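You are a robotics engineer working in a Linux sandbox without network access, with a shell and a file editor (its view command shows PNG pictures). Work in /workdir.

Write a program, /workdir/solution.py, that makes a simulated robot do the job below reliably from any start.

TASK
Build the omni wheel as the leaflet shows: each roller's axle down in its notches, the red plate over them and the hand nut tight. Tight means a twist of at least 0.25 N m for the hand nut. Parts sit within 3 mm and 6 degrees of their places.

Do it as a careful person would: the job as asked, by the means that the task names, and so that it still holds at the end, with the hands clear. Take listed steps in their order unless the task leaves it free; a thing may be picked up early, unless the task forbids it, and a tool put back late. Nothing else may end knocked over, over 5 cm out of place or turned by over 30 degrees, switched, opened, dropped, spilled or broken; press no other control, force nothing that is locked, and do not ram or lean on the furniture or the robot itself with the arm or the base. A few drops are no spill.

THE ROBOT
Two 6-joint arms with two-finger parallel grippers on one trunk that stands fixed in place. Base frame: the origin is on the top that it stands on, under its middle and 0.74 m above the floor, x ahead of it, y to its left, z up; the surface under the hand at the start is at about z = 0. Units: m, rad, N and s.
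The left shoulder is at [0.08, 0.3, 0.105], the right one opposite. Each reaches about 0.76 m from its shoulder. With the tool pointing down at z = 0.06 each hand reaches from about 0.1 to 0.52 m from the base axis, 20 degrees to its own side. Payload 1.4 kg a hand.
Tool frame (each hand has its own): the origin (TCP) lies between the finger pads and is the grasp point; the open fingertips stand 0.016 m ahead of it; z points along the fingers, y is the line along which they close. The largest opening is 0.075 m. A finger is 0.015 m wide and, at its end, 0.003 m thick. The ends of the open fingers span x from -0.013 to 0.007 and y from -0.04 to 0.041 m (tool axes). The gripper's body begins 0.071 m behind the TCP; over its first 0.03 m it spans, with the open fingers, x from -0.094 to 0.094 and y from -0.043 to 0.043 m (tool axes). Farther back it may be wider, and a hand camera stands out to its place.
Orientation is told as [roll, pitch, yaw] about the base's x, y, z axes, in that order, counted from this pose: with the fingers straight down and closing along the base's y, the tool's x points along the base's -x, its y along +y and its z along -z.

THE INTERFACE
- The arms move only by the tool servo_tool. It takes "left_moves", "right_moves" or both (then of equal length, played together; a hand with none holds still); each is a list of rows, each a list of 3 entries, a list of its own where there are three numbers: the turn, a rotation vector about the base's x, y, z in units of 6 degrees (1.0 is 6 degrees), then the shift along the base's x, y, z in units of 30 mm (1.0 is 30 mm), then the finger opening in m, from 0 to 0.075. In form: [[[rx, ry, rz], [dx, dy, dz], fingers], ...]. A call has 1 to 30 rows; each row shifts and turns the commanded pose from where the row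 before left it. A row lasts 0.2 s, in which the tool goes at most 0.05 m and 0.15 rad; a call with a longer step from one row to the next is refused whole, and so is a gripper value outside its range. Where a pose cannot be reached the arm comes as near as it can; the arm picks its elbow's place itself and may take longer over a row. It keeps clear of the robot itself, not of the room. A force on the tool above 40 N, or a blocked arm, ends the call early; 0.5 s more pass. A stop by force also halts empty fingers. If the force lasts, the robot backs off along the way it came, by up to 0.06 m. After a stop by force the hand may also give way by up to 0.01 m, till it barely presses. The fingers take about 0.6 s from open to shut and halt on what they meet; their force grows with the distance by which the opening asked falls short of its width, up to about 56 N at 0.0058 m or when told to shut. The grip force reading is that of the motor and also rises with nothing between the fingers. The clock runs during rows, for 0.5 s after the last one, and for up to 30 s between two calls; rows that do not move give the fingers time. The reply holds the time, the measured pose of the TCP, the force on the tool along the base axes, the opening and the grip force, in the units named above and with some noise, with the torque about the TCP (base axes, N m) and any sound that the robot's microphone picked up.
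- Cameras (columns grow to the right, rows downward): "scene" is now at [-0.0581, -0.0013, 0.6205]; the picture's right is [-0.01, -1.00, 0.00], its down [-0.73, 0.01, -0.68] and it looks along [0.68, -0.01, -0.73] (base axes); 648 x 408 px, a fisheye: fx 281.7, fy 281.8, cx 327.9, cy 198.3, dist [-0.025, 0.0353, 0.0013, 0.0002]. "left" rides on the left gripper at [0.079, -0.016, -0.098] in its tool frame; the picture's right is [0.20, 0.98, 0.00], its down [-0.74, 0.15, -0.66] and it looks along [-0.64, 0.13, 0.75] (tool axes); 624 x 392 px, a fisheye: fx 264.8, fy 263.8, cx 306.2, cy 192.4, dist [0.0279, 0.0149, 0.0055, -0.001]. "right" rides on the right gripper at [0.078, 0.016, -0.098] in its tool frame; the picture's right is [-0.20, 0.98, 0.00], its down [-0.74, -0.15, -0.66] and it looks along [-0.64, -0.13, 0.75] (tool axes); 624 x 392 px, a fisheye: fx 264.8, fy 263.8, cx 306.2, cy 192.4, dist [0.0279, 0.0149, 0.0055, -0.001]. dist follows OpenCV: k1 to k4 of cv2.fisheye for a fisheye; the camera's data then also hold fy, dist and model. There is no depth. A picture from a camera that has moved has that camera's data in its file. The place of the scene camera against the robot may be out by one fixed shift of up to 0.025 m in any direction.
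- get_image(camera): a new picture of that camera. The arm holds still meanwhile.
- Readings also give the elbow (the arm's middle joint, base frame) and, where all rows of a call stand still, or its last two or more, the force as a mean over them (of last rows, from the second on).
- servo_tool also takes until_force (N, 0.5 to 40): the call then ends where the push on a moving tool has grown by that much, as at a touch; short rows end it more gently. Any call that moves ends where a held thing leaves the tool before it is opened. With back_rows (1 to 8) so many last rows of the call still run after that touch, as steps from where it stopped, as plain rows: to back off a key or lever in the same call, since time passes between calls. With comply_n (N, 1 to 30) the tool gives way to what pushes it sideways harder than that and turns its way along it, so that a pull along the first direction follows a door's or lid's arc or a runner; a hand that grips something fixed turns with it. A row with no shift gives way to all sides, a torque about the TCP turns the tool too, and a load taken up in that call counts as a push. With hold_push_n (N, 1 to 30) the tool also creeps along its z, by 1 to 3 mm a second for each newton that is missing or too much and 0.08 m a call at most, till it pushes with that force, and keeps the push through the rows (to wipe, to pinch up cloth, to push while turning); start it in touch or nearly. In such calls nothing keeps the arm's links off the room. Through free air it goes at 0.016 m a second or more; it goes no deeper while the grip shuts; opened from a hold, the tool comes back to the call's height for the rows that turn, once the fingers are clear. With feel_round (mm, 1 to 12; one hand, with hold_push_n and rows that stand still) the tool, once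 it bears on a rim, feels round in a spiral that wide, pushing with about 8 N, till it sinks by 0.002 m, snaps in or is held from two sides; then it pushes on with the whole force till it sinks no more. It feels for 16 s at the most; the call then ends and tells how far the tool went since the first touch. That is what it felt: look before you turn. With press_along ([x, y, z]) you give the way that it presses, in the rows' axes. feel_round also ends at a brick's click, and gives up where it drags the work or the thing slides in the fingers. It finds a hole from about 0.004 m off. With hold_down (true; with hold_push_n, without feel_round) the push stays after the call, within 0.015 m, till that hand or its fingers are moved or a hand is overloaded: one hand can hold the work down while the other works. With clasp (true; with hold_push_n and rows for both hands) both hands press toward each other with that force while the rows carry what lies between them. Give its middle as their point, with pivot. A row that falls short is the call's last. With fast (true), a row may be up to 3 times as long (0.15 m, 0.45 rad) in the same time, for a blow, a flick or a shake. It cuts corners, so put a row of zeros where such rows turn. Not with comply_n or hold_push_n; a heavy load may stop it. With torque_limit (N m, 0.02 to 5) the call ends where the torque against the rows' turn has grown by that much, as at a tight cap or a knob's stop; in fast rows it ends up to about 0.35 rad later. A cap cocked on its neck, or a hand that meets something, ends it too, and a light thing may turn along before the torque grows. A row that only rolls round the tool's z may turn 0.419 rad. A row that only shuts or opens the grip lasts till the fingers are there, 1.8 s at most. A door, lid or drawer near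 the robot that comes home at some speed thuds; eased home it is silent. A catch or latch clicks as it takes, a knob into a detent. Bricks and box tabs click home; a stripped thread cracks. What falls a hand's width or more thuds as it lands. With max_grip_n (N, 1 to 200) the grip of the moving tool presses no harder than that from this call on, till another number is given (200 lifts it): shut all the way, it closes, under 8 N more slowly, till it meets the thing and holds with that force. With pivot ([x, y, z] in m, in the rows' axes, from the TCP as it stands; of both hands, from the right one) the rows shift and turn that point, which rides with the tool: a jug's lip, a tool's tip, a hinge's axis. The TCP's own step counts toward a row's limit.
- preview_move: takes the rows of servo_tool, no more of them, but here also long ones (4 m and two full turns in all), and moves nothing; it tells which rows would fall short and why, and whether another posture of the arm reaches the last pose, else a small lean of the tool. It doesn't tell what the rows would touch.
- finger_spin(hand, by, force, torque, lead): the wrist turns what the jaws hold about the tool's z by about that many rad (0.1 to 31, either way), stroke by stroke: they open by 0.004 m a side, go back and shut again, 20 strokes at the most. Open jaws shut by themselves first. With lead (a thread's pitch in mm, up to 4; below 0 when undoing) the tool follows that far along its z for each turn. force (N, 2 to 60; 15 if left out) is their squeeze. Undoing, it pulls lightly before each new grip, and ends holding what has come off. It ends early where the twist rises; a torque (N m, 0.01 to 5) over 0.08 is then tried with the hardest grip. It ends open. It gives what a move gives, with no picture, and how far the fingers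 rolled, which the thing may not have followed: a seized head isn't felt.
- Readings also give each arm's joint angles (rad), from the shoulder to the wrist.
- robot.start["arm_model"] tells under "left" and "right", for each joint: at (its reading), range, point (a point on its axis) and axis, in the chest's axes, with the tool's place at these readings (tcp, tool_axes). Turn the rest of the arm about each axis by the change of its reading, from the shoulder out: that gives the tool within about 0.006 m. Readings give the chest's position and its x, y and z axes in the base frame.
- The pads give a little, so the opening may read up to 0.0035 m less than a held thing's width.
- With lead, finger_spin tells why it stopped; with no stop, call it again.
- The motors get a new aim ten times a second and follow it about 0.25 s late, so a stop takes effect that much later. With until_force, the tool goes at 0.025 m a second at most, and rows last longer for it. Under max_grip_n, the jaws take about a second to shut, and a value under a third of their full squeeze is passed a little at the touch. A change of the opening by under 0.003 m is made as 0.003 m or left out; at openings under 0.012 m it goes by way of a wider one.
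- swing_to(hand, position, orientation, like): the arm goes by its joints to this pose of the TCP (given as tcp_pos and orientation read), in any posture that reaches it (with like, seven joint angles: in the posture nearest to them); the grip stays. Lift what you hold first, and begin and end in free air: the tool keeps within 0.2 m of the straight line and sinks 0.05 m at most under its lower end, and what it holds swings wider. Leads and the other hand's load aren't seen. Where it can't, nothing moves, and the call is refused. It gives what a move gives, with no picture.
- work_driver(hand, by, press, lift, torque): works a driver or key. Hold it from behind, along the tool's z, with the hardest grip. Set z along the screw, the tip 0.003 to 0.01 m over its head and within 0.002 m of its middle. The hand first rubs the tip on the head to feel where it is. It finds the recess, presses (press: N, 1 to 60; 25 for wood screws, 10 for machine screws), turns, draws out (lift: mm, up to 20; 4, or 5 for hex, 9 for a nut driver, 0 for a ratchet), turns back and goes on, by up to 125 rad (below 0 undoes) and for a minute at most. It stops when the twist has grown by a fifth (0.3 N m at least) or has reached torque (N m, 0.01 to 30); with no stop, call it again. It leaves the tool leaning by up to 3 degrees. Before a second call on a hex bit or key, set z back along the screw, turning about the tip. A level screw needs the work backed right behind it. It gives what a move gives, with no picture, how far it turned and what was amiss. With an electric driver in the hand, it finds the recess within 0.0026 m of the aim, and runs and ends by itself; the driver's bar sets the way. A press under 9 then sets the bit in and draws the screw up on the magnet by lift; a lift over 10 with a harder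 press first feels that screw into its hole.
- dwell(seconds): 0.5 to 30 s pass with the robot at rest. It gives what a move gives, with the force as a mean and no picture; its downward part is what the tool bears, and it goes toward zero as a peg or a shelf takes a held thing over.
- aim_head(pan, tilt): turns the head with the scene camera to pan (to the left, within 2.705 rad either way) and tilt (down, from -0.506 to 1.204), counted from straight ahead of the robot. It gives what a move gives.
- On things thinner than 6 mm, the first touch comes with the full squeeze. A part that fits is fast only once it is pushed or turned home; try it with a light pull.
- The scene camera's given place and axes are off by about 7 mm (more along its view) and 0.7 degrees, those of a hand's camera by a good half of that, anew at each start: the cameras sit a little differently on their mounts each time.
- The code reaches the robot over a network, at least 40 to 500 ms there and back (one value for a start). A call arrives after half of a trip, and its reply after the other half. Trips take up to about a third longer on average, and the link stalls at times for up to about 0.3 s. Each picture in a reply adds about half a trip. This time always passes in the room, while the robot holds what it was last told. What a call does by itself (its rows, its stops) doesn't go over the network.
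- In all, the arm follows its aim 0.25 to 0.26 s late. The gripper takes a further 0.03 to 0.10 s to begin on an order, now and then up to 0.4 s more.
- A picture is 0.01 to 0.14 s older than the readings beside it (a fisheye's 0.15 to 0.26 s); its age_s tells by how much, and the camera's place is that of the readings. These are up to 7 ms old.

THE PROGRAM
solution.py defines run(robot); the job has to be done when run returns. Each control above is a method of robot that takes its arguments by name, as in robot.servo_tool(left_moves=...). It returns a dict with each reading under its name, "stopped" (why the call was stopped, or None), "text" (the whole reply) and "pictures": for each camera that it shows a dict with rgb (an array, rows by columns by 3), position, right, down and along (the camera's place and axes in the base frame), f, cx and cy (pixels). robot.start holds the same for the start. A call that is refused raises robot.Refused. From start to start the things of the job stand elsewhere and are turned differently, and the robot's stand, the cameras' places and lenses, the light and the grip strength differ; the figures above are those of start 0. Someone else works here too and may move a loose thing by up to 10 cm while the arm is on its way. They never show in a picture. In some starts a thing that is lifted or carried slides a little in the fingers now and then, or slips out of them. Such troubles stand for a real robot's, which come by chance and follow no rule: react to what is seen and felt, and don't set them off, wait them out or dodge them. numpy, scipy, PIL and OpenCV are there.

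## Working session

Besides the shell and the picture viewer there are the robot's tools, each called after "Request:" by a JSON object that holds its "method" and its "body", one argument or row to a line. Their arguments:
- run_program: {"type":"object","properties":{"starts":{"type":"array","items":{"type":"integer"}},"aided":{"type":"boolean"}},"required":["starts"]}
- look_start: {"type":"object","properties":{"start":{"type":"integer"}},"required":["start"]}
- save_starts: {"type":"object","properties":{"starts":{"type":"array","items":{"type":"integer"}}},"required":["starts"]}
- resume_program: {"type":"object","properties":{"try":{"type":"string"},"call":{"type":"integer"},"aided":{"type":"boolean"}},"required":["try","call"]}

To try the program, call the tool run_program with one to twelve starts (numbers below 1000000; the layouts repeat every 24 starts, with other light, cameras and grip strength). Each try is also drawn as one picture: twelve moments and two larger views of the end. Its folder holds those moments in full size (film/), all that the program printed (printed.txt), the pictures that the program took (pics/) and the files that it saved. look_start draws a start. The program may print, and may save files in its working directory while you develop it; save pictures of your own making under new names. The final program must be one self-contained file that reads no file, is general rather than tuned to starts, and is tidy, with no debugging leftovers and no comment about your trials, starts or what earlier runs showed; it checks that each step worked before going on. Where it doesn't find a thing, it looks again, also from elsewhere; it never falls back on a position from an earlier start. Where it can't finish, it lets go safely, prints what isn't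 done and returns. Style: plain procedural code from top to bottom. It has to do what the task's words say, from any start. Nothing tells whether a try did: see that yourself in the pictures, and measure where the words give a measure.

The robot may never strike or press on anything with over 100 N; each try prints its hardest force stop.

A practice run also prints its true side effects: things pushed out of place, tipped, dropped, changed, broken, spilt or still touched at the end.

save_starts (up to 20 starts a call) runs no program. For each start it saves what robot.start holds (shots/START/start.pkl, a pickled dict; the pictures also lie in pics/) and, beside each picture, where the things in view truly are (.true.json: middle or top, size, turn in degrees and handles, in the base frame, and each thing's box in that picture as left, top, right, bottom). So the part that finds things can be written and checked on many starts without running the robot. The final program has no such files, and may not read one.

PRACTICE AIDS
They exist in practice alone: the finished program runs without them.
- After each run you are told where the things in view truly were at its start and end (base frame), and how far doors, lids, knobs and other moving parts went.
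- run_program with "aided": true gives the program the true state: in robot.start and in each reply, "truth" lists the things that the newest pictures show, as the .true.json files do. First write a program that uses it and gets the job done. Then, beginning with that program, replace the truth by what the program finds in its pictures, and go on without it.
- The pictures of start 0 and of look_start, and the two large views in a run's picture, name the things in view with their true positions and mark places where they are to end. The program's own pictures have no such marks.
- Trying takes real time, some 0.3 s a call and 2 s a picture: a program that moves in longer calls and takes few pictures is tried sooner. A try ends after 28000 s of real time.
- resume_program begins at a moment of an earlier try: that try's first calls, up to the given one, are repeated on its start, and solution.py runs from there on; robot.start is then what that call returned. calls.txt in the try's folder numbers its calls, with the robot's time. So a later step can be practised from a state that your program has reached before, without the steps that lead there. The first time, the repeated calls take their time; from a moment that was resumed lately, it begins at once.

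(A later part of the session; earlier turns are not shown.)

```bash
cd /workdir; cat src/c_motion.py src/d_look.py
```

```text
# ---------------------------------------------------------------- keeping clear of things

def true_joints(arm):
    return joints_for(arm, arm["read"]) + arm["errors"]


def tool_of(arm):
    return link_frames(arm, true_joints(arm))[-1]


def reachable(arm, joints, spare=0.0):
    read = joints - arm["errors"]
    return np.all((read > JOINT_LOW + spare) & (read < JOINT_HIGH - spare), axis=-1)


def arm_balls(arm, joints, opening):
    """Balls that cover an arm and what it holds: their middles for each row of joint angles, and their radii."""
    upper = [[0, 0, z, 50] for z in (150, 210, 264)]
    fore = [[x, 0, 60, 48] for x in (50, 115, 180, 245)]
    wrist = [[0, 0, -74, 48], [60, 0, -66, 46]]
    finger = np.array([[4.5, 1.5, 13.5, 2.5], [-2, 1.5, 13.5, 2.5], [3, 2.5, 4, 4], [-8, 2.5, 4, 4], [1, 3, -10, 6],
                       [-17, 3, -10, 6], [-2, 6, -27, 9], [-29, 6, -27, 9], [-6, 11, -50, 14], [-38, 11, -50, 14]])
    finger[:, 1] += opening / 2 / MM
    hand = [*finger, *finger * (1, -1, 1, 1), *([x, y, -87, 24] for x in (-76, -44, -12) for y in (-30, 0, 30)),
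            [-44, 0, -120, 40], [45, -16 * arm["side"], -106, 17], [86, -16 * arm["side"], -106, 20]]
    if arm["held"]:
        cloud = np.vstack(solid(arm["held"]["kind"]))
        corners = cloud[np.argmax(cloud @ prism(circle(1)[1::3], -1, 1).T, axis=0)]
        hand += [[*corner / MM, 1] for corner in apply(arm["held"]["pose"], corners)]
    groups = [np.array(group) * MM for group in (upper, fore, wrist, hand)]
    middles = [apply(frames, group[:, :3]) for frames, group in zip(link_frames(arm, joints), groups)]
    return np.concatenate(middles, axis=-2), np.vstack(groups)[:, 3]


def robot_balls(job, arms):
    """Rows of middle and radius of balls that cover the mast, the arms' bases and the given arms."""
    rows = [[0, 0, 0.025, 0.06]] + [[0.02 - 0.26 * z, 0, z, 0.035] for z in np.arange(0.1, 0.5, 0.04)]
    rows += [[*arm["base"][:2], z, 0.055] for arm in job["arms"] for z in (0.03, 0.1)]
    return np.vstack([rows] + [np.column_stack(arm_balls(arm, true_joints(arm), arm["width"])) for arm in arms])


def obstacles(job, arm, skip):
    """Upright cylinders that an arm must not touch, as rows of middle, radius and half height."""
    rows = list(robot_balls(job, [other for other in job["arms"] if other["name"] != arm["name"]])[:, [0, 1, 2, 3, 3]])
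    shapes = {"roller": [[-6, 0, 0, 12.5, 12], [6, 0, 0, 12.5, 12]], "nut": [[0, 0, 0, 20, 18]],
              "plate": [[0, 0, 0, 66, 8], [0, 0, 0, 21, 18]], "hub": [[0, 0, 0, 70, 26], [0, 0, 0, 14, 52]],
              "wheel": [[0, 0, 0, 70, 26], [0, 0, 0, 21, 61]]}
    for thing in filter(None, job["things"] + [job["wheel"]]):
        if thing is not skip and believable(thing):
            shape = np.array(shapes[thing["kind"]]) * MM
            rows += list(np.c_[apply(thing["pose"], shape[:, :3]), shape[:, 3:]])
    return np.array(rows, np.float32)


def outside(*sides):
    """The distance from a convex shape, given how far a point lies beyond sides that are square to each other."""
    return norm(np.maximum(sides, 0), axis=0) + np.minimum(np.max(sides, axis=0), 0)


def clearance(job, arm, joints, opening, skip=None):
    """For each row of joint angles, the arm's distance from the nearest obstacle and from the table."""
    middles, radii = arm_balls(arm, joints, opening)
    across, back, up = np.moveaxis(apply(inv(job["leaflet"]), middles), -1, 0)
    before = (up * LEAFLET[1] - back * LEAFLET[2]) / norm(LEAFLET[1:])
    gaps = outside(abs(across) - LEAFLET[0], np.maximum(before, up - LEAFLET[2]), back - 0.195)
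    gaps = np.minimum(gaps, job["edges"][1][0] - middles @ job["edges"][0][0])
    x, y, z = np.moveaxis(np.float32(middles), -1, 0)
    for at_x, at_y, at_z, radius, half in obstacles(job, arm, skip):
        gaps = np.minimum(gaps, outside(np.hypot(x - at_x, y - at_y) - radius, abs(z - at_z) - half))
    return (gaps - radii).min(axis=-1), (z - radii).min(axis=-1)


def backed(tool, distance):
    """A tool pose drawn back, halfway between straight up and along its fingers."""
    return pose(at=distance * unit(Z - tool[..., :3, 2])) @ tool


def effort(job, arm, tools, opening, skip=None):
    """How awkward each of some tool poses is to get to from above; infinite where it can't be done."""
    low, high = joints_for(arm, tools), joints_for(arm, backed(tools, HOVER))
    possible = reachable(arm, low, 0.06) & reachable(arm, high, 0.06)
    costs = np.full(len(tools), np.inf)
    if possible.any():
        low, high = low[possible], high[possible]
        gap, height = clearance(job, arm, low, opening, skip)
        gap = np.minimum(gap, clearance(job, arm, high, opening, skip)[0])
        cramped = 6 * np.maximum(1 - gap / (15 * MM), 0) ** 2 + 0.5 * np.maximum(1 - gap / (50 * MM), 0)
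        strained = np.sum([~reachable(arm, low, spare) for spare in (0.1, 0.15, 0.2, 0.3)], axis=0) / 2
        way = 0.15 * norm(high - true_joints(arm), axis=1)
        costs[possible] = np.where((gap > -3 * MM) & (height > -2 * MM), cramped + strained + way, np.inf)
    return costs


def joints_between(start, end):
    return np.linspace(start, end, 2 + int(norm((end - start) * JOINT_LEVERS) / 0.012))


def route(job, arm, goal, opening):
    """A short way to some joint angles that keeps well clear of everything, as a list of joint angles."""
    start = true_joints(arm)
    stops = start + job["random"].random((1500, 1)) * (goal - start)
    stops += job["random"].normal(0, (0.6, 0.6, 0.6, 0.5, 0.15, 0.7), stops.shape) * job["random"].random((1500, 1))
    stops = stops[reachable(arm, stops, 0.1)]

    def room(joints):
        gap, height = clearance(job, arm, joints, opening)
        return np.minimum(gap, height - 20 * MM)

    stops = np.vstack([start, goal, stops[room(stops) > 20 * MM][:60]])
    least = min(8 * MM, *room(stops[:2]) - 3 * MM)
    costs = norm((stops[:, None] - stops) * JOINT_LEVERS, axis=-1) + 0.02
    checked = set()
    while True:
        totals, previous = dijkstra(costs, indices=0, return_predecessors=True)
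        if not np.isfinite(totals[1]):
            raise RuntimeError(f"the {arm['name']} arm finds no free way")
        path = [1]
        while path[0] != 0:
            path.insert(0, previous[path[0]])
        legs = set(zip(path, path[1:])) - checked
        if not legs:
            return stops[path]
        for a, b in legs:
            gaps = room(joints_between(stops[a], stops[b]))
            costs[a, b] *= 1 + 12 * np.mean(np.maximum(1 - gaps / (28 * MM), 0) ** 2) if gaps.min() > least else np.inf
        checked |= legs


# ---------------------------------------------------------------- moving

def command(job, control, **arguments):
    """Calls one of the robot's controls and notes the readings of both arms."""
    reply = getattr(job["robot"], control)(**arguments)
    for arm in job["arms"]:
        orientation = Rotation.from_euler("xyz", reply[arm["name"] + "_orientation"]).as_matrix() @ DOWN
        arm["read"] = pose(orientation, reply[arm["name"] + "_tcp_pos"])
        arm["width"] = reply[arm["name"] + "_grip_width"]
        arm.setdefault("aim", arm["read"])
    return reply


def as_read(arm, tool):
    """What the arm reads when its tool truly has this pose."""
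    joints = joints_for(arm, tool)
    if not reachable(arm, joints, -0.05):
        raise RuntimeError(f"a pose is out of the {arm['name']} arm's reach")
    return link_frames(arm, joints - arm["errors"])[-1]


def follow(job, arm, tools, step=0.04, rest=1, **options):
    """Eases the tool through some poses, by at most a step each row, and rests there. Gives the last reply."""
    goals = [arm["aim"]] + [as_read(arm, tool) for tool in tools]
    legs = [difference(start, end) for start, end in zip(goals, goals[1:])]
    times = np.cumsum([0] + [max(norm(shift) / step, norm(spin) / 0.145, 1e-6) for shift, spin in legs])
    aims = [arm["aim"]]
    for phase in np.linspace(0, np.pi / 2, int(times[-1] * np.pi / 2) + 4)[1:] if legs else []:
        leg, share = divmod(np.interp(times[-1] * np.sin(phase) ** 2, times, np.arange(len(times))) - 1e-9, 1)
        aims.append(between(goals[int(leg)], goals[int(leg) + 1], share))
    aims += aims[-1:] * rest
    rows = [[(spin / (6 * DEG)).tolist(), (shift / (30 * MM)).tolist(), arm["opening"]]
            for shift, spin in map(difference, aims, aims[1:])]
    for first in range(0, len(rows), 30):
        reply = command(job, "servo_tool", **{arm["name"] + "_moves": rows[first:first + 30]}, **options)
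        if reply["stopped"]:
            break
    arm["aim"] = arm["read"] if reply["stopped"] else aims[-1]
    if reply["stopped"] or "hold_push_n" in options:
        arm["free moves"] = 0
    return reply


def move(job, arm, tools, step=0.04):
    """Moves through free air. There the arm rests close to the robot's aim, which tells where that aim is."""
    for _ in range(4):
        reply = follow(job, arm, tools, step)
        if reply["stopped"]:
            raise RuntimeError(f"the {arm['name']} arm was stopped: {reply['stopped']}")
        if arm["held"] and arm["width"] < 4 * MM:
            raise RuntimeError(f"the {arm['held']['kind']} slipped out of the fingers")
        shift, spin = difference(arm["aim"], arm["read"])
        debug("lag", shift / MM, spin / DEG)  #DBG
        arrived = norm(shift * (1, 1, 0.5)) < 6 * MM and norm(spin) < 3 * DEG
        arm["free moves"] = arm["free moves"] + 1 if arrived else 1
        arm["aim"] = between(arm["aim"], arm["read"], max(1 / arm["free moves"], 0.06))
        if arrived:
            return
        tools = tools[-1:]
    raise RuntimeError(f"the {arm['name']} arm fell short by {norm(shift) / MM:.0f} mm")


def travel(job, arm, tool, opening=WIDE_OPEN):
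    """Goes round whatever is in the way to a tool pose; empty fingers take the given opening."""
    if not arm["held"]:
        arm["opening"] = opening
    stops = route(job, arm, joints_for(arm, tool), max(arm["opening"], arm["width"] if arm["held"] else 0))
    joints = np.vstack([joints_between(start, end)[1:] for start, end in zip(stops, stops[1:])])
    move(job, arm, link_frames(arm, joints)[-1])


def set_fingers(job, arm, opening):
    arm["opening"] = float(min(opening, WIDE_OPEN))
    follow(job, arm, [], rest=2)


def park(job, arm, bearing=70 * DEG):
    """Takes an arm out of the way, to about this bearing from straight ahead toward its own side."""
    angle, reach, height = combinations(np.arange(-60, 131, 10) * DEG, [0.2, 0.25, 0.3], [0.09, 0.13])
    tools = pose(turn(Z, angle * arm["side"]), arm["base"]) @ pose(DOWN, np.c_[reach, 0 * reach, height])
    costs = 4 * effort(job, arm, raised(tools, -HOVER / 2), WIDE_OPEN) + 1.5 * abs(angle - bearing)
    if np.isfinite(costs.min()):
        travel(job, arm, tools[costs.argmin()])


# ---------------------------------------------------------------- looking with the head

def head_view(job):
    """A head picture in which the robot is masked, and so is all but the table once that is known."""
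    picture = job["robot"].get_image(camera="scene")["pictures"]["scene"]
    view = prepare(picture, stated_camera(picture) @ job["head error"])
    balls = robot_balls(job, job["arms"])
    sphere = unit(np.column_stack(combinations(*[np.linspace(-1, 1, 4)] * 3)))
    view["hidden"] = mask_of(view, pose(), balls[:, None, :3] + balls[:, None, 3:] * sphere) | job["off table"]
    return view


def find_room(job):
    """Aims the head over the table, and finds the leaflet and the table's edges."""
    for pan, tilt in [(-0.15, 1.0), (0.2, 0.9), (-0.5, 0.9)]:
        command(job, "aim_head", pan=pan, tilt=tilt)
        command(job, "dwell", seconds=0.5)
        job.update({"head error": pose(), "off table": False})
        view = head_view(job)
        bare = dict(view, hidden=np.zeros_like(view["hidden"]))
        view["camera"] = true_head_camera(bare, [arm["base"] for arm in job["arms"]])
        job["head error"] = inv(bare["camera"]) @ view["camera"]
        job["leaflet"] = find_leaflet(view)
        if job["leaflet"] is not None:
            leaflet = grown(leaflet_mask(view, job["leaflet"]), 1)
            job["edges"] = find_table(dict(view, hidden=view["hidden"] | leaflet), job["leaflet"])
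            ground = on_plane(view, np.dstack(np.indices(leaflet.shape)[::-1]), 0)
            job["off table"] = ~grown(~leaflet, 4) | (inside_table(job, ground) < -10 * MM)
            return
    raise RuntimeError("the leaflet and the table are not to be seen")


def inside_table(job, points):
    normals, distances = job["edges"]
    return np.min(distances - points @ normals.T, axis=-1)


def in_sight(view, kind, frame):
    """The share of a part that a picture would show."""
    return 1 - sample(view["hidden"], project(view, apply(frame, np.vstack(solid(kind)))), 1).mean()


def note_parts(job, view, kind, middle, half):
    """Brings the map of loose parts up to date. What a picture can't show stays where it was last seen."""
    def within(thing):
        return abs(thing["pose"][:2, 3] - middle[:2]).max() < half

    def outdated(thing):
        replaced = any(apart(thing, other) < 20 * MM for other in found)
        return thing["kind"] == kind and (replaced or within(thing) and in_sight(view, kind, thing["pose"]) > 0.9)

    found = [thing for thing in find_parts(view, kind, middle, half) if within(thing)]
    job["things"] = found + [thing for thing in job["things"] if not outdated(thing)]


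def survey(job, kinds=("roller", "plate", "nut")):
    """Looks over the whole table for the wheel, for loose parts and for bare places."""
    view, wheel = head_view(job), job["wheel"]
    found = find_parts(view, wheel["kind"] if wheel else "hub", *WHOLE_TABLE)
    found = [thing for thing in found if believable(thing) and thing["seen"] > 0.4]
    if found and (not wheel or apart(wheel, found[0]) > 25 * MM):
        job["wheel"] = wheel = found[0]
    pixels = project(view, job["grid"])
    job["bare"] = np.where(sample(view["hidden"], pixels, 1) > 0, job["bare"], sample(view["table"], pixels) > 0.5)
    if wheel:
        view["hidden"] |= mask_of(view, wheel["pose"], [prism(circle(70 * MM), 10 * MM, 22 * MM)])
    for kind in kinds:
        note_parts(job, view, kind, *WHOLE_TABLE)
    debug("survey", job, view)  #DBG


# ---------------------------------------------------------------- looking with a hand

def hand_view(job, arm):
    """A picture of a hand's camera in which the fingers and what they hold are masked."""
    picture = job["robot"].get_image(camera=arm["name"])["pictures"][arm["name"]]
    stated_mount = arm.setdefault("stated mount", inv(arm["read"]) @ stated_camera(picture))
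    arm["read"] = stated_camera(picture) @ inv(stated_mount)
    view = prepare(picture, tool_of(arm) @ arm.setdefault("mount", stated_mount), close=True)
    load = [apply(arm["held"]["pose"], piece) for piece in solid(arm["held"]["kind"])] if arm["held"] else []
    view["hidden"] = grown(mask_of(view, tool_of(arm), finger_solid(arm["width"]) + load), 3)
    return view


def find_mount(job, arm):
    """Finds how a camera truly sits on its hand, from where it sees the open fingers."""
    set_fingers(job, arm, WIDE_OPEN)
    for bearing in (70 * DEG, 0, -40 * DEG, 110 * DEG):
        view, edges = hand_view(job, arm), finger_outline(arm["width"])
        view["hidden"][:] = False
        fingers = fit_outline(view, "nut", lambda _: edges, tool_of(arm), [6 * MM] * 3 + [0.2 * DEG] * 3,
                              (20, 14, 10, 6, 3, 2, 1.5))
        debug("mount", arm, view, fingers)  #DBG
        if fingers["fit"] > 0.5:
            arm["mount"], arm["mount found"] = inv(fingers["pose"]) @ view["camera"], True
            return
        park(job, arm, bearing)
    raise RuntimeError(f"the {arm['name']} camera doesn't make out its fingers")


def learn(arm, view, found, mapped):
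    """A Kalman step on the joints' errors and on the pose of a part that lies still. Gives that pose.

    Unless it is the part that this hand saw last, it is taken to lie level and near its place on the map.
    """
    read, in_camera = joints_for(arm, arm["read"]), inv(view["camera"]) @ found["pose"]
    spoked, covariance = found["kind"] in SPOKED, arm["covariance"]
    covariance[:6, :6] += np.eye(6) * (0.001**2 + 0.006**2 * norm(read - arm["last read"]))
    ray = np.r_[apply(inv(found["pose"]), view["camera"][:3, 3]), 0, 0, 0] * (0.003 if spoked else 0.012)
    noise = np.diag([0.25 * MM] * 3 + [0.2 * DEG if spoked else 2 * DEG] * 3) ** 2
    noise += np.outer(ray, ray) + 2 * found["covariance"]

    def compare():
        seen = link_frames(arm, read + arm["errors"] + 1e-5 * np.eye(7, 6, -1))[-1] @ arm["mount"] @ in_camera
        misses = np.array([to_vector(inv(arm["landmark"]) @ frame) for frame in seen])
        slopes = np.c_[(misses[0] - misses[1:]).T / 1e-5, np.eye(6)]
        return misses[0], slopes, inv(slopes @ covariance @ slopes.T + noise)

    miss, slopes, weight = compare()
    surprise = miss @ weight @ miss  #DBG
    if miss @ weight @ miss > 25:
        arm["landmark"] = pose(turn(Z, heading(found["pose"])), [*mapped[:2, 3], REST_HEIGHT[found["kind"]]])
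        doubt = np.maximum([10 * MM, 10 * MM, 1.5 * MM, 0.7 * DEG, 0.7 * DEG, 1], 0.7 * abs(compare()[0]))
        if found["kind"] in ("hub", "wheel"):
            doubt[2:5] = 0.3 * MM, 0.1 * DEG, 0.1 * DEG
        covariance[6:], covariance[:, 6:] = 0, 0
        covariance[6:, 6:] = np.diag(doubt**2)
        miss, slopes, weight = compare()
    gain = covariance @ slopes.T @ weight
    covariance -= gain @ slopes @ covariance
    arm["covariance"] = (covariance + covariance.T) / 2
    arm["errors"] = arm["errors"] + gain[:6] @ miss
    arm["landmark"] = arm["landmark"] @ from_vector(gain[6:] @ miss)
    arm["last read"], view["camera"] = read, tool_of(arm) @ arm["mount"]
    debug("learn", arm, view, found, miss, surprise)  #DBG
    return view["camera"] @ in_camera if spoked else arm["landmark"]


def measure_held(arm, view):
    """Finds how the part lies in the fingers. Tells whether the picture leaves no doubt about that."""
    held, tool = arm["held"], view["camera"] @ inv(arm["mount"])
    kind, before, fingers = held["kind"], tool @ held["pose"], finger_solid(arm["width"])
    view = dict(view, hidden=grown(mask_of(view, tool, fingers), 3))
    unmoved = fit_outline(view, kind, outline_of(kind), before, [0.1 * MM] * 3 + [0.1 * DEG] * 3, (1.5,))
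    if kind == "roller":
        view["hidden"] = grown(mask_of(view, tool, [piece[piece[:, 0] > 0] for piece in fingers]), 1)
    found = measure(view, kind, before)
    if found["fit"] < 0.8 and unmoved["fit"] < 0.35:
        found = max(found, measure(view, kind, before, (20, 14, 9, 6, 4, 3, 2, 1.5)), key=lambda thing: thing["fit"])
    debug("held", arm, view, found, unmoved)  #DBG
    if believable(found) and (found["fit"] > 0.72 or unmoved["fit"] < 0.35):
        nearer = (kind != "plate") * 0.009 * (view["camera"] - found["pose"])[:3, 3]  # their outlines look a bit small
        held["pose"] = inv(tool) @ pose(at=nearer) @ found["pose"]
    return believable(found) or unmoved["fit"] >= 0.35


def locate(job, arm, thing):
    """Measures a part with a hand's camera. Gives the picture, or None if the part isn't in it."""
    view, kind = hand_view(job, arm), thing["kind"]
    found = [measure(view, kind, thing["pose"])]
    if found[0]["fit"] < 0.85:
        found += find_parts(view, kind, thing["pose"][:3, 3], 0.05)
    found = min(filter(believable, found), key=lambda other: apart(thing, other) - 0.04 * other["fit"], default=None)
    if not found:
        debug("missing", arm, view, thing)  #DBG
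        return None
    alike = round((heading(thing["pose"]) - heading(found["pose"])) / SYMMETRY[kind]) * SYMMETRY[kind]
    found = measure(view, kind, found["pose"] @ pose(turn(Z, alike)), (1.5,))
    thing.update(found, pose=learn(arm, view, found, thing["pose"]))
    return view


def must_locate(job, arm, thing):
    """Like locate, but a part that isn't there is struck off the map and the step is broken off."""
    view = locate(job, arm, thing)
    if view is None:
        job["things"] = [other for other in job["things"] if other is not thing]
        raise RuntimeError(f"the {thing['kind']} is not where it was last seen")
    return view


def off_seat(view, seat, roller):
    """How far a roller lies from a seat, across the line of sight."""
    ray = unit(seat[:3, 3] - view["camera"][:3, 3])
    return norm([*np.cross(roller[:3, 3] - seat[:3, 3], ray), 15 * MM * np.cross(roller[:3, 0], seat[:3, 0]) @ ray])


def check_seats(job, view):
    """Notes which of the seats in sight hold a roller, and which rollers lie loose on or by the hub."""
    hub, askew = job["wheel"]["pose"], []
    seats = hub @ seat_of(np.arange(8))
    view = dict(view, hidden=view["hidden"] | mask_of(view, hub, [prism(circle(6 * MM), HUB_TOP, STUD_TOP)]))
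    for index, seat in enumerate(seats):
        if in_sight(view, "roller", seat) > 0.8 and unit(view["camera"][:3, 3] - seat[:3, 3])[2] > 0.77:
            spread = [8 * MM] * 3 + [4 * DEG, 4 * DEG, 20 * DEG]
            roller = fit_outline(view, "roller", seated_outline, seat, spread, (3, 2, 1.5, 1.5))
            there = roller["fit"] > 0.5 and has_colour(view, "roller", seat)
            job["filled"][index] = there and off_seat(view, seat, roller["pose"]) < 1.5 * MM
            job["things"] = [thing for thing in job["things"] if apart(thing, {"pose": seat}) > 12 * MM]
            if there and not job["filled"][index]:
                askew.append(dict(roller, kind="roller", pose=seat))
            debug("seat", index, view, seat, dict(roller, fit=roller["fit"] * there))  #DBG
    for seat in [*seats[job["filled"]], *(roller["pose"] for roller in askew)]:
        view["hidden"] |= grown(mask_of(view, seat, solid("roller")), 3)
    note_parts(job, view, "roller", hub[:3, 3], 0.09)
    job["things"] += askew
    debug("seats", job)  #DBG


def nut_on_stud(job, view):
    """The pose of the nut, or None if it isn't on the stud."""
    yaw, height = combinations(np.arange(4) * 15 * DEG, NUT_SEAT + np.array([2, 8]) * MM)
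    spread = [0.07 * MM, 0.07 * MM, 6 * MM, 0.2 * DEG, 0.2 * DEG, 20 * DEG]
    nut = max((fit_outline(view, "nut", outline_of("nut"), guess, spread, (8, 5, 3, 2, 1.5))
               for guess in job["wheel"]["pose"] @ pose(turn(Z, yaw), np.outer(height, Z))), key=lambda fit: fit["fit"])
    debug("nut", job, view, nut)  #DBG
    return nut["pose"] if nut["fit"] > 0.4 and has_colour(view, "nut", nut["pose"]) else None


def inspect_wheel(job, arm, views):
    """Looks at the wheel from several sides, past what the hand holds. That also trues up the arm."""
    rolls = []
    for _ in range(views):
        yaw, pitch, ahead = combinations(np.arange(24) * 15 * DEG, [0, 15 * DEG, 30 * DEG], [0.02, 0.04])
        ahead += 0.06 * pitch + (0.7 * RADIUS[arm["held"]["kind"]] if arm["held"] else 0)
        middle = job["wheel"]["pose"][:3, 3] * (1, 1, 0)
        tools = pose(turn(Z, yaw), middle) @ pose(turn(Y, pitch) @ DOWN, np.outer(ahead, X) + 0.095 * Z)
        roll = joints_for(arm, tools)[:, 5]
        costs = effort(job, arm, tools, WIDE_OPEN) + 6 * abs(pitch - len(rolls) % 2 * 20 * DEG) - 20 * ahead
        costs += sum(5 * np.exp(-(roll - other) ** 2) for other in rolls)
        if not np.isfinite(costs.min()):
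            raise RuntimeError("the hand can't get over the wheel")
        rolls.append(roll[costs.argmin()])
        travel(job, arm, tools[costs.argmin()])
        view = must_locate(job, arm, job["wheel"])
        if job["wheel"]["kind"] == "hub":
            check_seats(job, view)
    return view
```

```bash
cd /workdir; cat src/e_job.py
```

```text
# ---------------------------------------------------------------- fetching parts

def grasps(kind, yaw, pitch, lean):
    """Tool poses in a part's frame that have it between the pads, with the fingertips just clear of the ground."""
    rotations = turn(Z, yaw) @ turn(X, lean) @ turn(Y, pitch) @ DOWN
    on_part, on_pad, ground = {"roller": (0, (-2.5, 0, 8), -12), "plate": (13, (0.5, 0, 12.5), 7.3),
                               "nut": (11, (-2.5, 0, 9), 0)}[kind]
    places = on_part * Z - rotations @ on_pad
    tips = np.column_stack(combinations([-4, 7], [-22, 22], [16]))
    lowest = places[:, 2] + (rotations[:, 2] @ tips.T).min(axis=1)
    return pose(rotations, (places + np.outer(np.maximum(ground + 2.2 - lowest, 0), Z)) * MM)


def choose_grasp(job, arm, thing):
    """The cost of the best grasp, its pose in the part's frame, and the opening for it."""
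    kind, choices = thing["kind"], []
    yaw, pitch, lean = combinations(np.arange(24) * 15 * DEG, np.array([25, 10, 0, -10, -20, -30, -38, -45, -50, -54]) * DEG,
                                    np.array([0, -10, 10] if kind == "roller" else [0]) * DEG)
    askew = abs(np.sin(yaw)) if kind == "roller" else abs(np.sin(3 * yaw)) * (kind == "nut")
    holds = grasps(kind, yaw, pitch, lean)
    costs = abs(pitch) / (15 * DEG) + abs(lean) / (7 * DEG) + (askew > 0.1) * (3 + 2 * askew)
    costs += job["random"].random(len(costs)) * sum(apart(thing, other) < 30 * MM for other in job["missed"])
    for group, opening in [(askew < 0.1, GRIP_WIDTH[kind] + 14 * MM), (askew > 0.1, 56 * MM)]:
        totals = costs[group] + effort(job, arm, thing["pose"] @ holds[group], opening, thing) if group.any() else []
        choices += [(total, hold, opening) for total, hold in zip(totals, holds[group])]
    return min(choices, key=lambda choice: choice[0])


def pick_up(job, arm, thing):
    """Comes over a part by sight, takes it and lifts it."""
    for _ in range(6):
        cost, hold, opening = choose_grasp(job, arm, thing)
        if not np.isfinite(cost):
            raise RuntimeError(f"the {arm['name']} hand can't get at the {thing['kind']}")
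        expected = thing["pose"]
        debug("grasp", arm, thing, cost, hold)  #DBG
        travel(job, arm, backed(expected @ hold, HOVER), opening)
        must_locate(job, arm, thing)
        shift, spin = difference(expected, thing["pose"])
        if norm(shift) < 5 * MM and norm(spin) < 8 * DEG:
            break
    move(job, arm, [backed(thing["pose"] @ hold, 22 * MM)], 10 * MM)
    expected = thing["pose"]
    must_locate(job, arm, thing)
    if norm(difference(expected, thing["pose"])[0]) > 5 * MM:
        raise RuntimeError(f"the {thing['kind']} has moved")
    move(job, arm, [backed(thing["pose"] @ hold, 15 * MM), thing["pose"] @ hold], 5 * MM)
    hand_view(job, arm)  #DBG
    set_fingers(job, arm, 0)
    if not GRIP_WIDTH[thing["kind"]] - 6 * MM < arm["width"] < 46 * MM:
        raise RuntimeError(f"the fingers missed the {thing['kind']}")
    job["things"] = [other for other in job["things"] if other is not thing]
    arm["held"] = {"kind": thing["kind"], "pose": inv(tool_of(arm)) @ thing["pose"]}
    hand_view(job, arm)  #DBG
    move(job, arm, [raised(tool_of(arm), 5 * MM), backed(tool_of(arm), HOVER)], 12 * MM)


def let_go(job, arm, gap):
    """Stops pressing, parts the fingers by a gap and draws them back."""
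    tool = tool_of(arm)
    follow(job, arm, [tool], rest=0)
    arm["held"] = None
    set_fingers(job, arm, arm["width"] + gap)
    move(job, arm, [backed(tool, HOVER)], 12 * MM)


def put_down(job, arm):
    """Lays what a hand holds on a bare place of the table where the building arm can take it squarely."""
    kind, builder = arm["held"]["kind"], dict(job["builder"], held=None)
    room = cv2.distanceTransform(np.uint8(job["bare"]), cv2.DIST_L2, 5)[::4, ::4] * 5 * MM
    places = job["grid"][::4, ::4] + REST_HEIGHT[kind] * Z
    costs = 150 * np.maximum(RADIUS[kind] + 25 * MM - room, 0) + 3 * norm(places - tool_of(arm)[:3, 3], axis=-1)
    costs += 40 * np.maximum(RADIUS[kind] + 0.1 - inside_table(job, places), 0)
    costs += 40 * np.maximum(abs(norm(places - builder["base"], axis=-1) - 0.32) - 0.1, 0)
    index, yaw = combinations(np.argsort(costs.ravel())[:150], np.arange(12) * 30 * DEG)
    spots = pose(turn(Z, yaw), places.reshape(-1, 3)[index])
    tools = spots @ inv(arm["held"]["pose"])
    costs = costs.ravel()[index] + effort(job, arm, raised(tools, 4 * MM), arm["width"] + 12 * MM)
    square = grasps(kind, *combinations(np.arange(0, 359 * DEG, max(SYMMETRY[kind], 90 * DEG)), [0], [0]))
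    best = np.argsort(costs)[:300]
    alone = dict(job, arms=[builder])
    costs = costs[best] + np.min([effort(alone, builder, spots[best] @ hold, 56 * MM) for hold in square], axis=0)
    if not np.isfinite(costs.min()):
        raise RuntimeError(f"there is no place to put the {kind} down")
    tool = tools[best[costs.argmin()]]
    debug("put", arm, spots[best[costs.argmin()]], costs.min())  #DBG
    travel(job, arm, backed(tool, HOVER))
    follow(job, arm, [raised(tool, 10 * MM), raised(tool, -8 * MM)], 8 * MM)
    thing = {"kind": kind, "pose": tool_of(arm) @ arm["held"]["pose"], "fit": 1, "seen": 1}
    debug("down", thing)  #DBG
    let_go(job, arm, 14 * MM)
    job["things"].append(thing)


def search(job, kind, round_):
    """Moves the arms elsewhere, so that all three cameras see other parts of the table."""
    for arm in job["arms"]:
        park(job, arm, [120, 20, -30, 80, 50, -10][round_ % 6] * DEG)
        if kind != "hub":
            view = hand_view(job, arm)
            view["hidden"] |= leaflet_mask(view, job["leaflet"])
            view["hidden"] |= mask_of(view, job["wheel"]["pose"], [prism(circle(85 * MM), 0, 30 * MM)])
            note_parts(job, view, kind, tool_of(arm)[:3, 3], 0.2)


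def next_part(job, kind):
    """The loose part of a kind that is easiest to get, and the arm to get it with."""
    for round_ in range(7):
        survey(job)
        choices = [(np.inf, None, None)]
        for thing in [thing for thing in job["things"] if thing["kind"] == kind]:
            misses = sum(apart(thing, other) < 30 * MM for other in job["missed"])
            if believable(thing) or round_ > 1 and not misses:
                extra = 4 * misses + 10 * (1 - thing["fit"]) + 30 * min(apart(thing, job["wheel"]), 0.15)
                extra -= 100 * (apart(thing, job["wheel"]) < 80 * MM)
                choices += [(choose_grasp(job, arm, thing)[0] + extra + 5 * (arm is not job["builder"]), arm, thing)
                            for arm in job["arms"]]
        cost, arm, thing = min(choices, key=lambda choice: choice[0])
        if np.isfinite(cost):
            return arm, thing
        search(job, kind, round_)
    raise RuntimeError(f"no loose {kind} is to be found within reach")


def held_squarely(arm):
    """Whether the part lies in the fingers so that it can be fitted."""
    held = arm["held"]
    axis, wanted, limit = (0, X, 25 * DEG) if held["kind"] == "roller" else (2, Z, 7 * DEG)
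    askew = held["kind"] == "roller" and abs(held["pose"][1, 0]) > 0.17
    return not askew and abs(held["pose"][:3, axis] @ wanted) > np.cos(limit)


def fetch(job, kind):
    """Gets a part squarely into the building hand, by way of a nearer place on the table if need be."""
    if job["builder"]["held"]:
        if job["builder"]["held"]["kind"] == kind and held_squarely(job["builder"]) and job["setbacks"] % 2:
            return
        put_down(job, job["builder"])
    for _ in range(12):
        arm, thing = next_part(job, kind)
        if arm is not job["builder"]:
            park(job, job["builder"], 20 * DEG)
        job["sought"] = thing
        pick_up(job, arm, thing)
        job["sought"] = None
        if measure_held(arm, hand_view(job, arm)) and arm is job["builder"] and held_squarely(arm):
            return
        put_down(job, arm)
        if arm is not job["builder"]:
            park(job, arm)
    raise RuntimeError(f"no {kind} could be taken squarely")


# ---------------------------------------------------------------- building the wheel

def come_over(job, arm, places, costs, height):
    """Carries the held part to a height over the best of some places on the wheel. Gives that place."""
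    tools = job["wheel"]["pose"] @ places @ inv(arm["held"]["pose"])
    costs = costs + effort(job, arm, tools, arm["width"] + 8 * MM, job["wheel"])
    if not np.isfinite(costs.min()):
        raise RuntimeError(f"the hand can't bring the {arm['held']['kind']} to its place")
    travel(job, arm, raised(tools[costs.argmin()], height))
    return places[costs.argmin()]


def line_up(job, arm, place, height):
    """Brings the held part to a height over its place on the wheel, by sight. Gives the tool pose that fits it."""
    lead = np.zeros(3)
    for attempt, tolerance in enumerate(np.array([1.2, 1.2, 1.5, 1.8, 2.2, 3]) * MM):
        measure_held(arm, must_locate(job, arm, job["wheel"]))
        goal = job["wheel"]["pose"] @ place
        shift, spin = difference(tool_of(arm) @ arm["held"]["pose"], raised(goal, height))
        debug("line", height, shift, spin)  #DBG
        if norm(shift[:2]) > 25 * MM or not held_squarely(arm):
            break
        there = norm(shift * (1, 1, 0.15)) < tolerance and norm(spin) < 3 * DEG
        if attempt and not there:
            lead[:2] += np.clip(shift[:2] / 2, -1 * MM, 1 * MM)
        tool = pose(at=lead) @ goal @ inv(arm["held"]["pose"])
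        if there:
            return tool
        move(job, arm, [raised(tool, height - min(shift[2], 0) / 2), raised(tool, height)], 8 * MM)
    raise RuntimeError(f"the {arm['held']['kind']} could not be lined up with its place")


def off_place(job, arm, place):
    """Where the held part stands in the frame of a place on the wheel."""
    return (inv(job["wheel"]["pose"] @ place) @ tool_of(arm) @ arm["held"]["pose"])[:3, 3]


def seat_roller(job, arm):
    fetch(job, "roller")
    index, flip, lean = combinations(np.flatnonzero(~job["filled"]), [0, np.pi], np.array([0, -10, 10, -18, 18]) * DEG)
    places = seat_of(index) @ pose(turn(Z, flip) @ turn(X, lean))
    place = come_over(job, arm, places, abs(lean) / (6 * DEG), HOVER)
    for along in np.array([0, 1.3, -1.3, 0]) * MM:
        tool = line_up(job, arm, place @ pose(at=along * X), 18 * MM)
        follow(job, arm, [raised(tool, 16 * MM), raised(tool, -5 * MM)], 3 * MM)
        must_locate(job, arm, job["wheel"])
        debug("line", 0, *difference(tool_of(arm) @ arm["held"]["pose"], job["wheel"]["pose"] @ place))  #DBG
        _, aside, height = off_place(job, arm, place)
        if abs(aside) < 1.5 * MM and height < 6 * MM:
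            let_go(job, arm, 8 * MM)
            check_seats(job, must_locate(job, arm, job["wheel"]))
            return
        move(job, arm, [raised(tool, 18 * MM)], 5 * MM)
    raise RuntimeError("the roller doesn't go down into its notches")


def fit_plate(job, arm):
    fetch(job, "plate")
    view = inspect_wheel(job, arm, 1)
    if not job["filled"].all():
        raise RuntimeError("a roller has left its seat")
    plate = {"kind": "plate", "pose": tool_of(arm) @ arm["held"]["pose"]}
    angles = square_turn(view, job["wheel"]) - square_turn(view, plate) + np.arange(4) * 90 * DEG
    place = come_over(job, arm, pose(turn(Z, angles), HUB_TOP * Z), 0, 55 * MM)
    line_up(job, arm, place, 46 * MM)
    for _ in range(3):
        tool = line_up(job, arm, place, 20 * MM)
        follow(job, arm, [raised(tool, 18 * MM), raised(tool, -7 * MM)], 3 * MM)
        measure_held(arm, hand_view(job, arm))
        debug("line", 0, *difference(tool_of(arm) @ arm["held"]["pose"], job["wheel"]["pose"] @ place))  #DBG
        if off_place(job, arm, place)[2] < 3 * MM:
            job["wheel"]["kind"] = "wheel"
            let_go(job, arm, 14 * MM)
            return
        move(job, arm, [raised(tool, 20 * MM)], 5 * MM)
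    raise RuntimeError("the plate doesn't go down over the post")


def round_stud(centre, first, last, count=16):
    """Tool poses that hold the nut at a centre, from one heading to another."""
    return pose(at=centre + 2 * MM * Z) @ grasps("nut", *combinations(np.linspace(first, last, count), [0], [0]))


def turning_range(job, arm):
    """The first and last heading of the longest clockwise stroke that the wrist and the room allow."""
    joints = joints_for(arm, round_stud(job["wheel"]["pose"][:3, 3] + NUT_SEAT * Z, 0, -715 * DEG, 144))
    free = reachable(arm, joints, 0.12) & (clearance(job, arm, joints, NUT_OPENING, job["wheel"])[0] > 15 * MM)
    steps = max(np.split(np.arange(144), np.flatnonzero(~free)), key=len)[1:]
    if len(steps) < 16:
        raise RuntimeError("the hand has no room to turn the nut")
    return steps[[0, -1]] * -5 * DEG


def start_nut(job, arm):
    """Sets the nut on the stud and gives it a first stroke under a light push, so that the thread takes."""
    fetch(job, "nut")
    first, last = turning_range(job, arm)
    nut = round_stud(np.zeros(3), first - 10 * DEG, last)[0] @ arm["held"]["pose"]
    place = pose(turn(Z, [heading(nut) - heading(job["wheel"]["pose"])]), STUD_TOP * Z)
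    place = come_over(job, arm, place, 0, 25 * MM)
    for offset in np.array([[0, 0, 0], [1, 0, 0], [-0.5, 1, 0], [-0.5, -1, 0]]) * MM:
        tool = line_up(job, arm, place @ pose(at=offset), 7 * MM)
        follow(job, arm, [raised(tool, 5 * MM), raised(tool, -14 * MM)], 3 * MM)
        must_locate(job, arm, job["wheel"])
        debug("line", 0, *difference(tool_of(arm) @ arm["held"]["pose"], job["wheel"]["pose"] @ place))  #DBG
        if off_place(job, arm, place)[2] < -5 * MM:
            wheel, spins = job["wheel"]["pose"], pose(turn(Z, np.linspace(0, last - first + 20 * DEG, 16)))
            follow(job, arm, wheel @ spins @ inv(wheel) @ raised(tool_of(arm), -5 * MM))
            let_go(job, arm, NUT_OPENING - arm["width"])
            return
        move(job, arm, [raised(tool, 7 * MM)], 5 * MM)
    raise RuntimeError("the nut doesn't go onto the stud")


def tighten(job, arm, centre, angle, last, idle):
    """Bears down so that the wheel holds on the table, and turns the nut step by step. Gives the twist reached."""
    depth, push, twists = 0, 0, [0]
    for _ in range(40):
        wanted = min(21 + 2 * np.sum(np.array(twists) > 0.15), 31)
        depth = np.clip(depth + min(wanted - push, 12) * 1.1 * MM, 0, 0.11)
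        step = (push > 16) * np.clip((TWIST_AIMED + 0.03 - twists[-1]) / 1.3, 2 * DEG, 15 * DEG)
        angle -= step
        reply = follow(job, arm, round_stud(centre - depth * Z, angle, angle, 1), 5 * MM, rest=3)
        push = reply[arm["name"] + "_ft_force"][2]
        twists += [reply[arm["name"] + "_torque"][2] - idle] if step else []
        if twists[-1] > TWIST_AIMED or angle < last or reply["stopped"]:
            break
    follow(job, arm, round_stud(centre, angle, angle, 1), 8 * MM)
    debug("twists", np.array(twists) * 100, idle, depth / MM)  #DBG
    return max(twists)


def screw_nut(job, arm):
    """Runs the nut down stroke by stroke, each centred by sight, and tightens it. Gives the twist reached."""
    first, last = turning_range(job, arm)
    home, gaps, idle, twist = job["wheel"]["pose"][:3, 3], [], [], 0
    travel(job, arm, round_stud(home + (NUT_SEAT + 35 * MM) * Z, last, last)[0], NUT_OPENING)
    for _ in range(80):
        nut = nut_on_stud(job, must_locate(job, arm, job["wheel"]))
        if nut is None:
            raise RuntimeError("the nut is not on the stud")
        gaps.append(nut[2, 3] - job["wheel"]["pose"][2, 3] - NUT_SEAT)
        stalled = len(gaps) > 4 and gaps[-5] - gaps[-1] < 0.2 * MM * (first - last)
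        if twist > TWIST_NEEDED + 0.03:
            if gaps[-1] > 2 * MM:
                raise RuntimeError("the nut jams before it is down on the plate")
            return twist
        centre, start = nut[:3, 3], first - (first - heading(nut)) % SYMMETRY["nut"]
        angle = last + (heading(tool_of(arm)) + np.pi - last + 1) % (2 * np.pi) - 1
        move(job, arm, round_stud(centre, angle, start), 15 * MM)
        set_fingers(job, arm, 0)
        if abs(arm["width"] - GRIP_WIDTH["nut"]) > 5 * MM:
            raise RuntimeError("the fingers missed the nut")
        if idle and (gaps[-1] < 0.4 * MM or stalled):
            twist = tighten(job, arm, centre, start, last, np.median(idle))
        else:
            centres = np.linspace(centre, [*home[:2], centre[2] - 3 * MM], 16)
            idle.append(follow(job, arm, round_stud(centres, start, last), rest=2)[arm["name"] + "_torque"][2])
        set_fingers(job, arm, NUT_OPENING)
    raise RuntimeError("the nut doesn't get tight")


def begin(robot):
    arms = [{"name": name, "side": side, "base": np.array([0.06, 0.3 * side, 0]), "opening": WIDE_OPEN, "held": None,
             "errors": np.zeros(6), "covariance": np.diag([0.01] + [0.04] * 5 + [0] * 6) ** 2, "landmark": pose(),
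             "last read": np.zeros(6), "free moves": 1, "mount found": False} for name, side in (("left", 1), ("right", -1))]
    grid = table_grid(*WHOLE_TABLE, 5 * MM)
    return {"robot": robot, "arms": arms, "random": np.random.default_rng(0), "wheel": None, "things": [],
            "missed": [], "setbacks": 0, "leaflet": None, "filled": np.zeros(8, bool), "grid": grid,
            "bare": np.zeros(grid.shape[:2], bool)}


def find_wheel(job, views):
    """Finds the wheel, gives it to the nearer arm to build, and looks it over."""
    for round_ in range(6):
        survey(job)
        if job["wheel"]:
            nearer = min(job["arms"], key=lambda arm: norm(arm["base"] - job["wheel"]["pose"][:3, 3]))
            builder = job.setdefault("builder", nearer)
            park(job, next(arm for arm in job["arms"] if arm is not builder))
            try:
                return inspect_wheel(job, builder, views)
            except RuntimeError as trouble:
                print("Looking again:", trouble)
        search(job, "hub", round_)
    raise RuntimeError("the wheel is not to be found within reach")


def free_hands(job):
    """After a setback: opens fingers that hold nothing, raises both hands and empties the helping one."""
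    for arm in job["arms"]:
        if arm["held"] and arm["width"] < 4 * MM:
            arm["held"] = None
        if not arm["held"] and arm["opening"] == 0:
            set_fingers(job, arm, arm["width"] + 14 * MM)
        tool = tool_of(arm)
        ways = [raised(tool, min(20 * MM, 0.09 - tool[2, 3])), backed(tool, 0.11 - tool[2, 3])]
        if tool[2, 3] < 0.085:
            move(job, arm, [way for way in ways if reachable(arm, joints_for(arm, way))], 12 * MM)
        if arm["held"] and arm is not job["builder"]:
            put_down(job, arm)


def build(job):
    """Takes up the job from wherever it stands. Gives the twist of the nut."""
    free_hands(job)
    view = find_wheel(job, 2 if job["setbacks"] else 4)
    arm = job["builder"]
    if job["wheel"]["kind"] == "hub":
        while not job["filled"].all():
            debug("mark", job, "roller", job["filled"].sum())  #DBG
            seat_roller(job, arm)
            if job["filled"].all():
                inspect_wheel(job, arm, 2)
        debug("mark", job, "plate")  #DBG
        fit_plate(job, arm)
        view = inspect_wheel(job, arm, 1)
    if nut_on_stud(job, view) is None:
        debug("mark", job, "nut")  #DBG
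        start_nut(job, arm)
    debug("mark", job, "screw")  #DBG
    return screw_nut(job, arm)


def left_to_do(job):
    if job["wheel"] and job["wheel"]["kind"] == "wheel":
        return "the hand nut is not tight"
    return f"{8 - job['filled'].sum()} rollers are not seated, the plate is not on and the hand nut is not tight"


def run(robot):
    robot = _Proxy(robot)  #DBG
    job, twist = begin(robot), None
    _S["job"] = job  #DBG
    while twist is None and job["setbacks"] < 12:
        try:
            if job["leaflet"] is None:
                find_room(job)
                survey(job)
            for arm in job["arms"]:
                if not arm["mount found"]:
                    find_mount(job, arm)
            twist = build(job)
        except (RuntimeError, robot.Refused) as trouble:
            print("Setback:", trouble)
            job["setbacks"] += 1
            job["missed"] += filter(None, [job.pop("sought", None)])
    try:
        job["builder"] = None
        free_hands(job)
    except (RuntimeError, robot.Refused) as trouble:
        print("The hands are not clear:", trouble)
    print(f"The wheel is built; the nut took {twist:.2f} N m." if twist else f"Not done: {left_to_do(job)}.")
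```

```bash
cd /workdir; cat src/z_dev.py; ls runs | tail -12; ls dev; cat dev/ed.py dev/load.py dev/show.py
```

```text
import pickle as _pk, time as _tm, traceback as _tb, os as _os, builtins as _bi
np.set_printoptions(precision=1, suppress=True, linewidth=220)
_S = {"n": 0, "truth": [], "pic": 0, "t0": _tm.time(), "seat": []}
_log = open("dbg.txt", "w", buffering=1)
def dlog(*a): _bi.print(f"[{_S['n']}]", *a, file=_log)
def print(*a):
    dlog("##", *a)
    if a[0] not in ("square", "table"): _bi.print(f"[{_S['n']}]", *a)
class _Proxy:
    def __init__(s, r): s._r = r; s.start = r.start; s.Refused = r.Refused
    def __getattr__(s, name):
        def call(**k):
            r = getattr(s._r, name)(**k); _S["n"] += 1
            if name == "get_image": _S["truth"] = r.get("truth", []); _S["pic"] += 1
            else:
                h = "left" if "left_moves" in k or k.get("hand") == "left" else "right"; rows = k.get(h + "_moves", [])
                o = {a: b for a, b in k.items() if "moves" not in a}
                dlog("  >", name[:5], h[0], len(rows), np.sum([x[1] for x in rows], 0) * 30, o or "", "t", r.get("time"), np.array(r[h + "_tcp_pos"]) * 1000, "F", r[h + "_ft_force"], "Tz", r[h + "_torque"][2], "w", r[h + "_grip_width"], r["stopped"] or "",
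                     *[l for l in r["text"].split("\n") if l and not l.startswith(("left_", "right_", "left j", "right j", "time", "chest", "head pan"))])
            return r
        return call
def _true(kind, at):
    c = [t for t in _S["truth"] if t["name"].endswith(kind)]
    return min(c, key=lambda t: norm(t["centre"] - at)) if c else None
def _mm(T): v = to_vector(T); return np.r_[v[:3] / MM, v[3:] / DEG]
def _keep(tag, view, **k):
    if KEEP:
        _os.makedirs("v", exist_ok=True)
        pic = {a: view[a] for a in ("f", "fy", "cx", "cy", "dist", "position", "right", "down", "along")}
        _pk.dump(dict(pic=pic, png=cv2.imencode(".png", view["rgb"])[1], camera=view["camera"], close=view["close"], hidden=np.packbits(view["hidden"]), truth=_S["truth"], **k), open(f"v/{_S['n']:04d}_{tag}.pkl", "wb"))
def debug(tag, *a):
    if tag == "survey":
        job, view = a; dlog("survey", *[f"{t['kind'][0]}{t['fit']:.2f}{(t['pose'][:2,3]*1000).round()}" for t in filter(None, [job["wheel"]] + job["things"])]); _keep(tag, view, things=job["things"])
    elif tag == "mount":
        arm, view, f = a; dlog("mount", arm["name"], round(f["fit"], 2), _mm(inv(tool_of(arm)) @ f["pose"])); _keep(tag, view, arm=arm)
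    elif tag == "learn":
        arm, view, f, miss, sur = a; L = arm["landmark"]; t = _true(f["kind"], L[:3, 3])
        dlog("learn", f["kind"], f"fit {f['fit']:.2f} seen {f['seen']:.2f} sur {sur:.0f} miss", np.r_[miss[:3] / MM, miss[3:] / DEG], "err", arm["errors"] / DEG, "at", _mm(L), (t["centre"], t["yaw"], t["tilt"]) if t else "")
        _keep(tag, view, arm=arm, things=[dict(f, pose=L)])
    elif tag == "held":
        arm, view, f, u = a; H = arm["mount"] @ inv(view["camera"]) @ f["pose"]; t = _true(f["kind"], f["pose"][:3, 3])
        dlog("held", f["kind"], f"fit {f['fit']:.2f}/{u['fit']:.2f} seen {f['seen']:.2f}", H[:3, 3] / MM, "axis", H[:3, 0 if f["kind"] == "roller" else 2] / DEG, "was", arm["held"]["pose"][:3, 3] / MM, "at", f["pose"][:3, 3] / MM, (t["centre"], t["yaw"], t["tilt"]) if t else ""); _keep(tag, view, arm=arm, things=[f])
    elif tag == "missing":
        arm, view, t = a; dlog("missing", t["kind"], _mm(t["pose"])); _keep(tag, view, arm=arm, things=[t])
    elif tag == "seat":
        i, view, seat, r = a; _S["seat"].append(f"{i}:{r['fit']:.2f}/{off_seat(view, seat, r['pose'])/MM:.1f}" if r["fit"] else f"{i}:-")
    elif tag == "seats":
        dlog("seats", a[0]["filled"] * 1, *_S["seat"]); _S["seat"] = []
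    elif tag == "grasp":
        arm, t, c, hold = a; dlog("grasp", arm["name"], t["kind"], _mm(t["pose"]), round(c, 1), Rotation.from_matrix(hold[:3, :3] @ DOWN).as_euler("ZXY", True))
    elif tag == "line":
        R = tool_of(_S["job"]["builder"])[:3, :3]; dlog("line", a[0] / MM, a[1] @ R / MM, a[2] @ R / DEG)
    elif tag == "nut":
        job, view, f = a; t = _true("nut", 0); h = _true("hub", 0); dlog("nut", round(f["fit"], 2), _mm(inv(job["wheel"]["pose"]) @ f["pose"]), *[(x["centre"], x["yaw"], x["tilt"]) for x in (t, h) if x]); _keep(tag, view, things=[dict(f, kind="nut")])
    elif tag == "put": dlog("put", a[0]["name"], _mm(a[1]), round(a[2], 1))
    elif tag == "down": dlog("down", _mm(a[0]["pose"]))
    elif tag == "mark":
        job = a[0]; _S["job"] = job; dlog("MARK", *a[1:], round(_tm.time() - _S["t0"])); _pk.dump({k: v for k, v in job.items() if k != "robot"}, open(f"job{_S['n']}.pkl", "wb"))
    else: dlog(tag, *a)
def restore(robot, path):
    job = _pk.load(open(path, "rb")); job["robot"] = _Proxy(robot); _S["job"] = job; _S["n"] = int(path.split("job")[-1][:-4]); return job
KEEP = True
014_start18
014_start21
015_start18
016_start18
017_start18
018_start18
019_start0
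019_start12
019_start2
019_start20
019_start22
019_start7
__pycache__
all.py
an1.py
cal1.py
col.py
core.py
crop.py
e1.py
ed.py
geo.py
geo2.py
geo3.py
geo4.py
geo5.py
geo6.py
hub13.pkl
hubviews.pkl
kin0.py
lay.png
layouts.pkl
layouts.py
leaf.pkl
load.py
m.png
m1.png
m2.png
mont.py
ov.txt
ov0.png
ov1.png
ov2.png
ov3.png
overview.py
plate13.pkl
sc1.py
show.py
t1.py
t_arm.py
t_hand.py
t_plan.py
t_scene.py
t_seat.py
x1.py
x2.py
x3.py
def edit(f,*pairs):
    p='/workdir/src/'+f;s=open(p).read()
    for a,b in zip(pairs[::2],pairs[1::2]):
        assert s.count(a)==1,(s.count(a),a);s=s.replace(a,b)
    open(p,'w').write(s)
def func(f,name,text):
    import re
    p='/workdir/src/'+f;s=open(p).read();a=s.index('\ndef '+name+'(')+1;b=s.index('\n\n\n',a)
    open(p,'w').write(s[:a]+text.strip('\n')+s[b:] if text else s[:a]+s[b+3:])
import glob,pickle,time
exec(compile(''.join(open(f).read() for f in sorted(glob.glob('/workdir/src/[a-y]_*.py'))),'/workdir/dev/all.py','exec'))
open('/workdir/dev/all.py','w').write(''.join(open(f).read() for f in sorted(glob.glob('/workdir/src/[a-y]_*.py'))))
np.set_printoptions(precision=1,suppress=True,linewidth=200)

def overlay(v,things,half=110,z=2.2,centre=None):
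    P=[in_picture(v,t['pose'],*outline_of(t['kind'])(apply(inv(t['pose']),v['camera'][:3,3]))) for t in things]
    u=(P[0][0].mean(0) if centre is None else np.array(centre))-half
    im=cv2.warpAffine(v['rgb'][:,:,::-1].copy(),np.float32([[z,0,-u[0]*z],[0,z,-u[1]*z]]),(int(2*half*z),)*2,flags=cv2.INTER_CUBIC)
    for t,(px,n) in zip(things,P):
        o,f=find_edges(v[t['kind']],px,n,1.5);h=sample(v['hidden'],px,1)>0
        for p,ok,hh in zip(px,(abs(o)<.7)&(f>3.2),h): cv2.circle(im,tuple(((p-u)*z).round().astype(int)),1,(255,0,0) if hh else (0,200,0) if ok else (255,0,255),-1)
    return im
def sheet(T,cols,name='m.png'):
    T=list(T)+[T[0]*0]*(-len(T)%cols);cv2.imwrite('/workdir/dev/'+name,np.vstack([np.hstack(T[k:k+cols]) for k in range(0,len(T),cols)]))
from load import *
import sys
def loadview(f):
    d=pickle.load(open(f,'rb'));rgb=cv2.imdecode(d['png'],1);v=prepare(dict(d['pic'],rgb=rgb),d['camera'],d['close']);v['hidden']=np.unpackbits(d['hidden'])[:rgb.size//3].reshape(rgb.shape[:2])>0
    return v,d
if __name__=='__main__':
    run=glob.glob('/workdir/runs/'+sys.argv[1])[0];half=int(sys.argv[2]);T=[]
    for k in sys.argv[3:]:
        n,_,tag=k.partition('_');f=sorted(glob.glob(f'{run}/v/{int(n):04d}_{tag}*'))[0];v,d=loadview(f)
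        v['rgb']=v['rgb'].copy();v['rgb'][v['hidden']&grown(~v['hidden'],1)]=(0,255,255)
        im=overlay(v,d.get('things',[]),half,(320 if len(sys.argv)<10 else 240)/half,None if half<150 and d.get('things') else (312,196));cv2.putText(im,f.split('/')[-1],(5,20),0,.6,(0,255,0),1);T.append(im)
    sheet(T,min(len(T),3 if len(sys.argv)<10 else 4))
```

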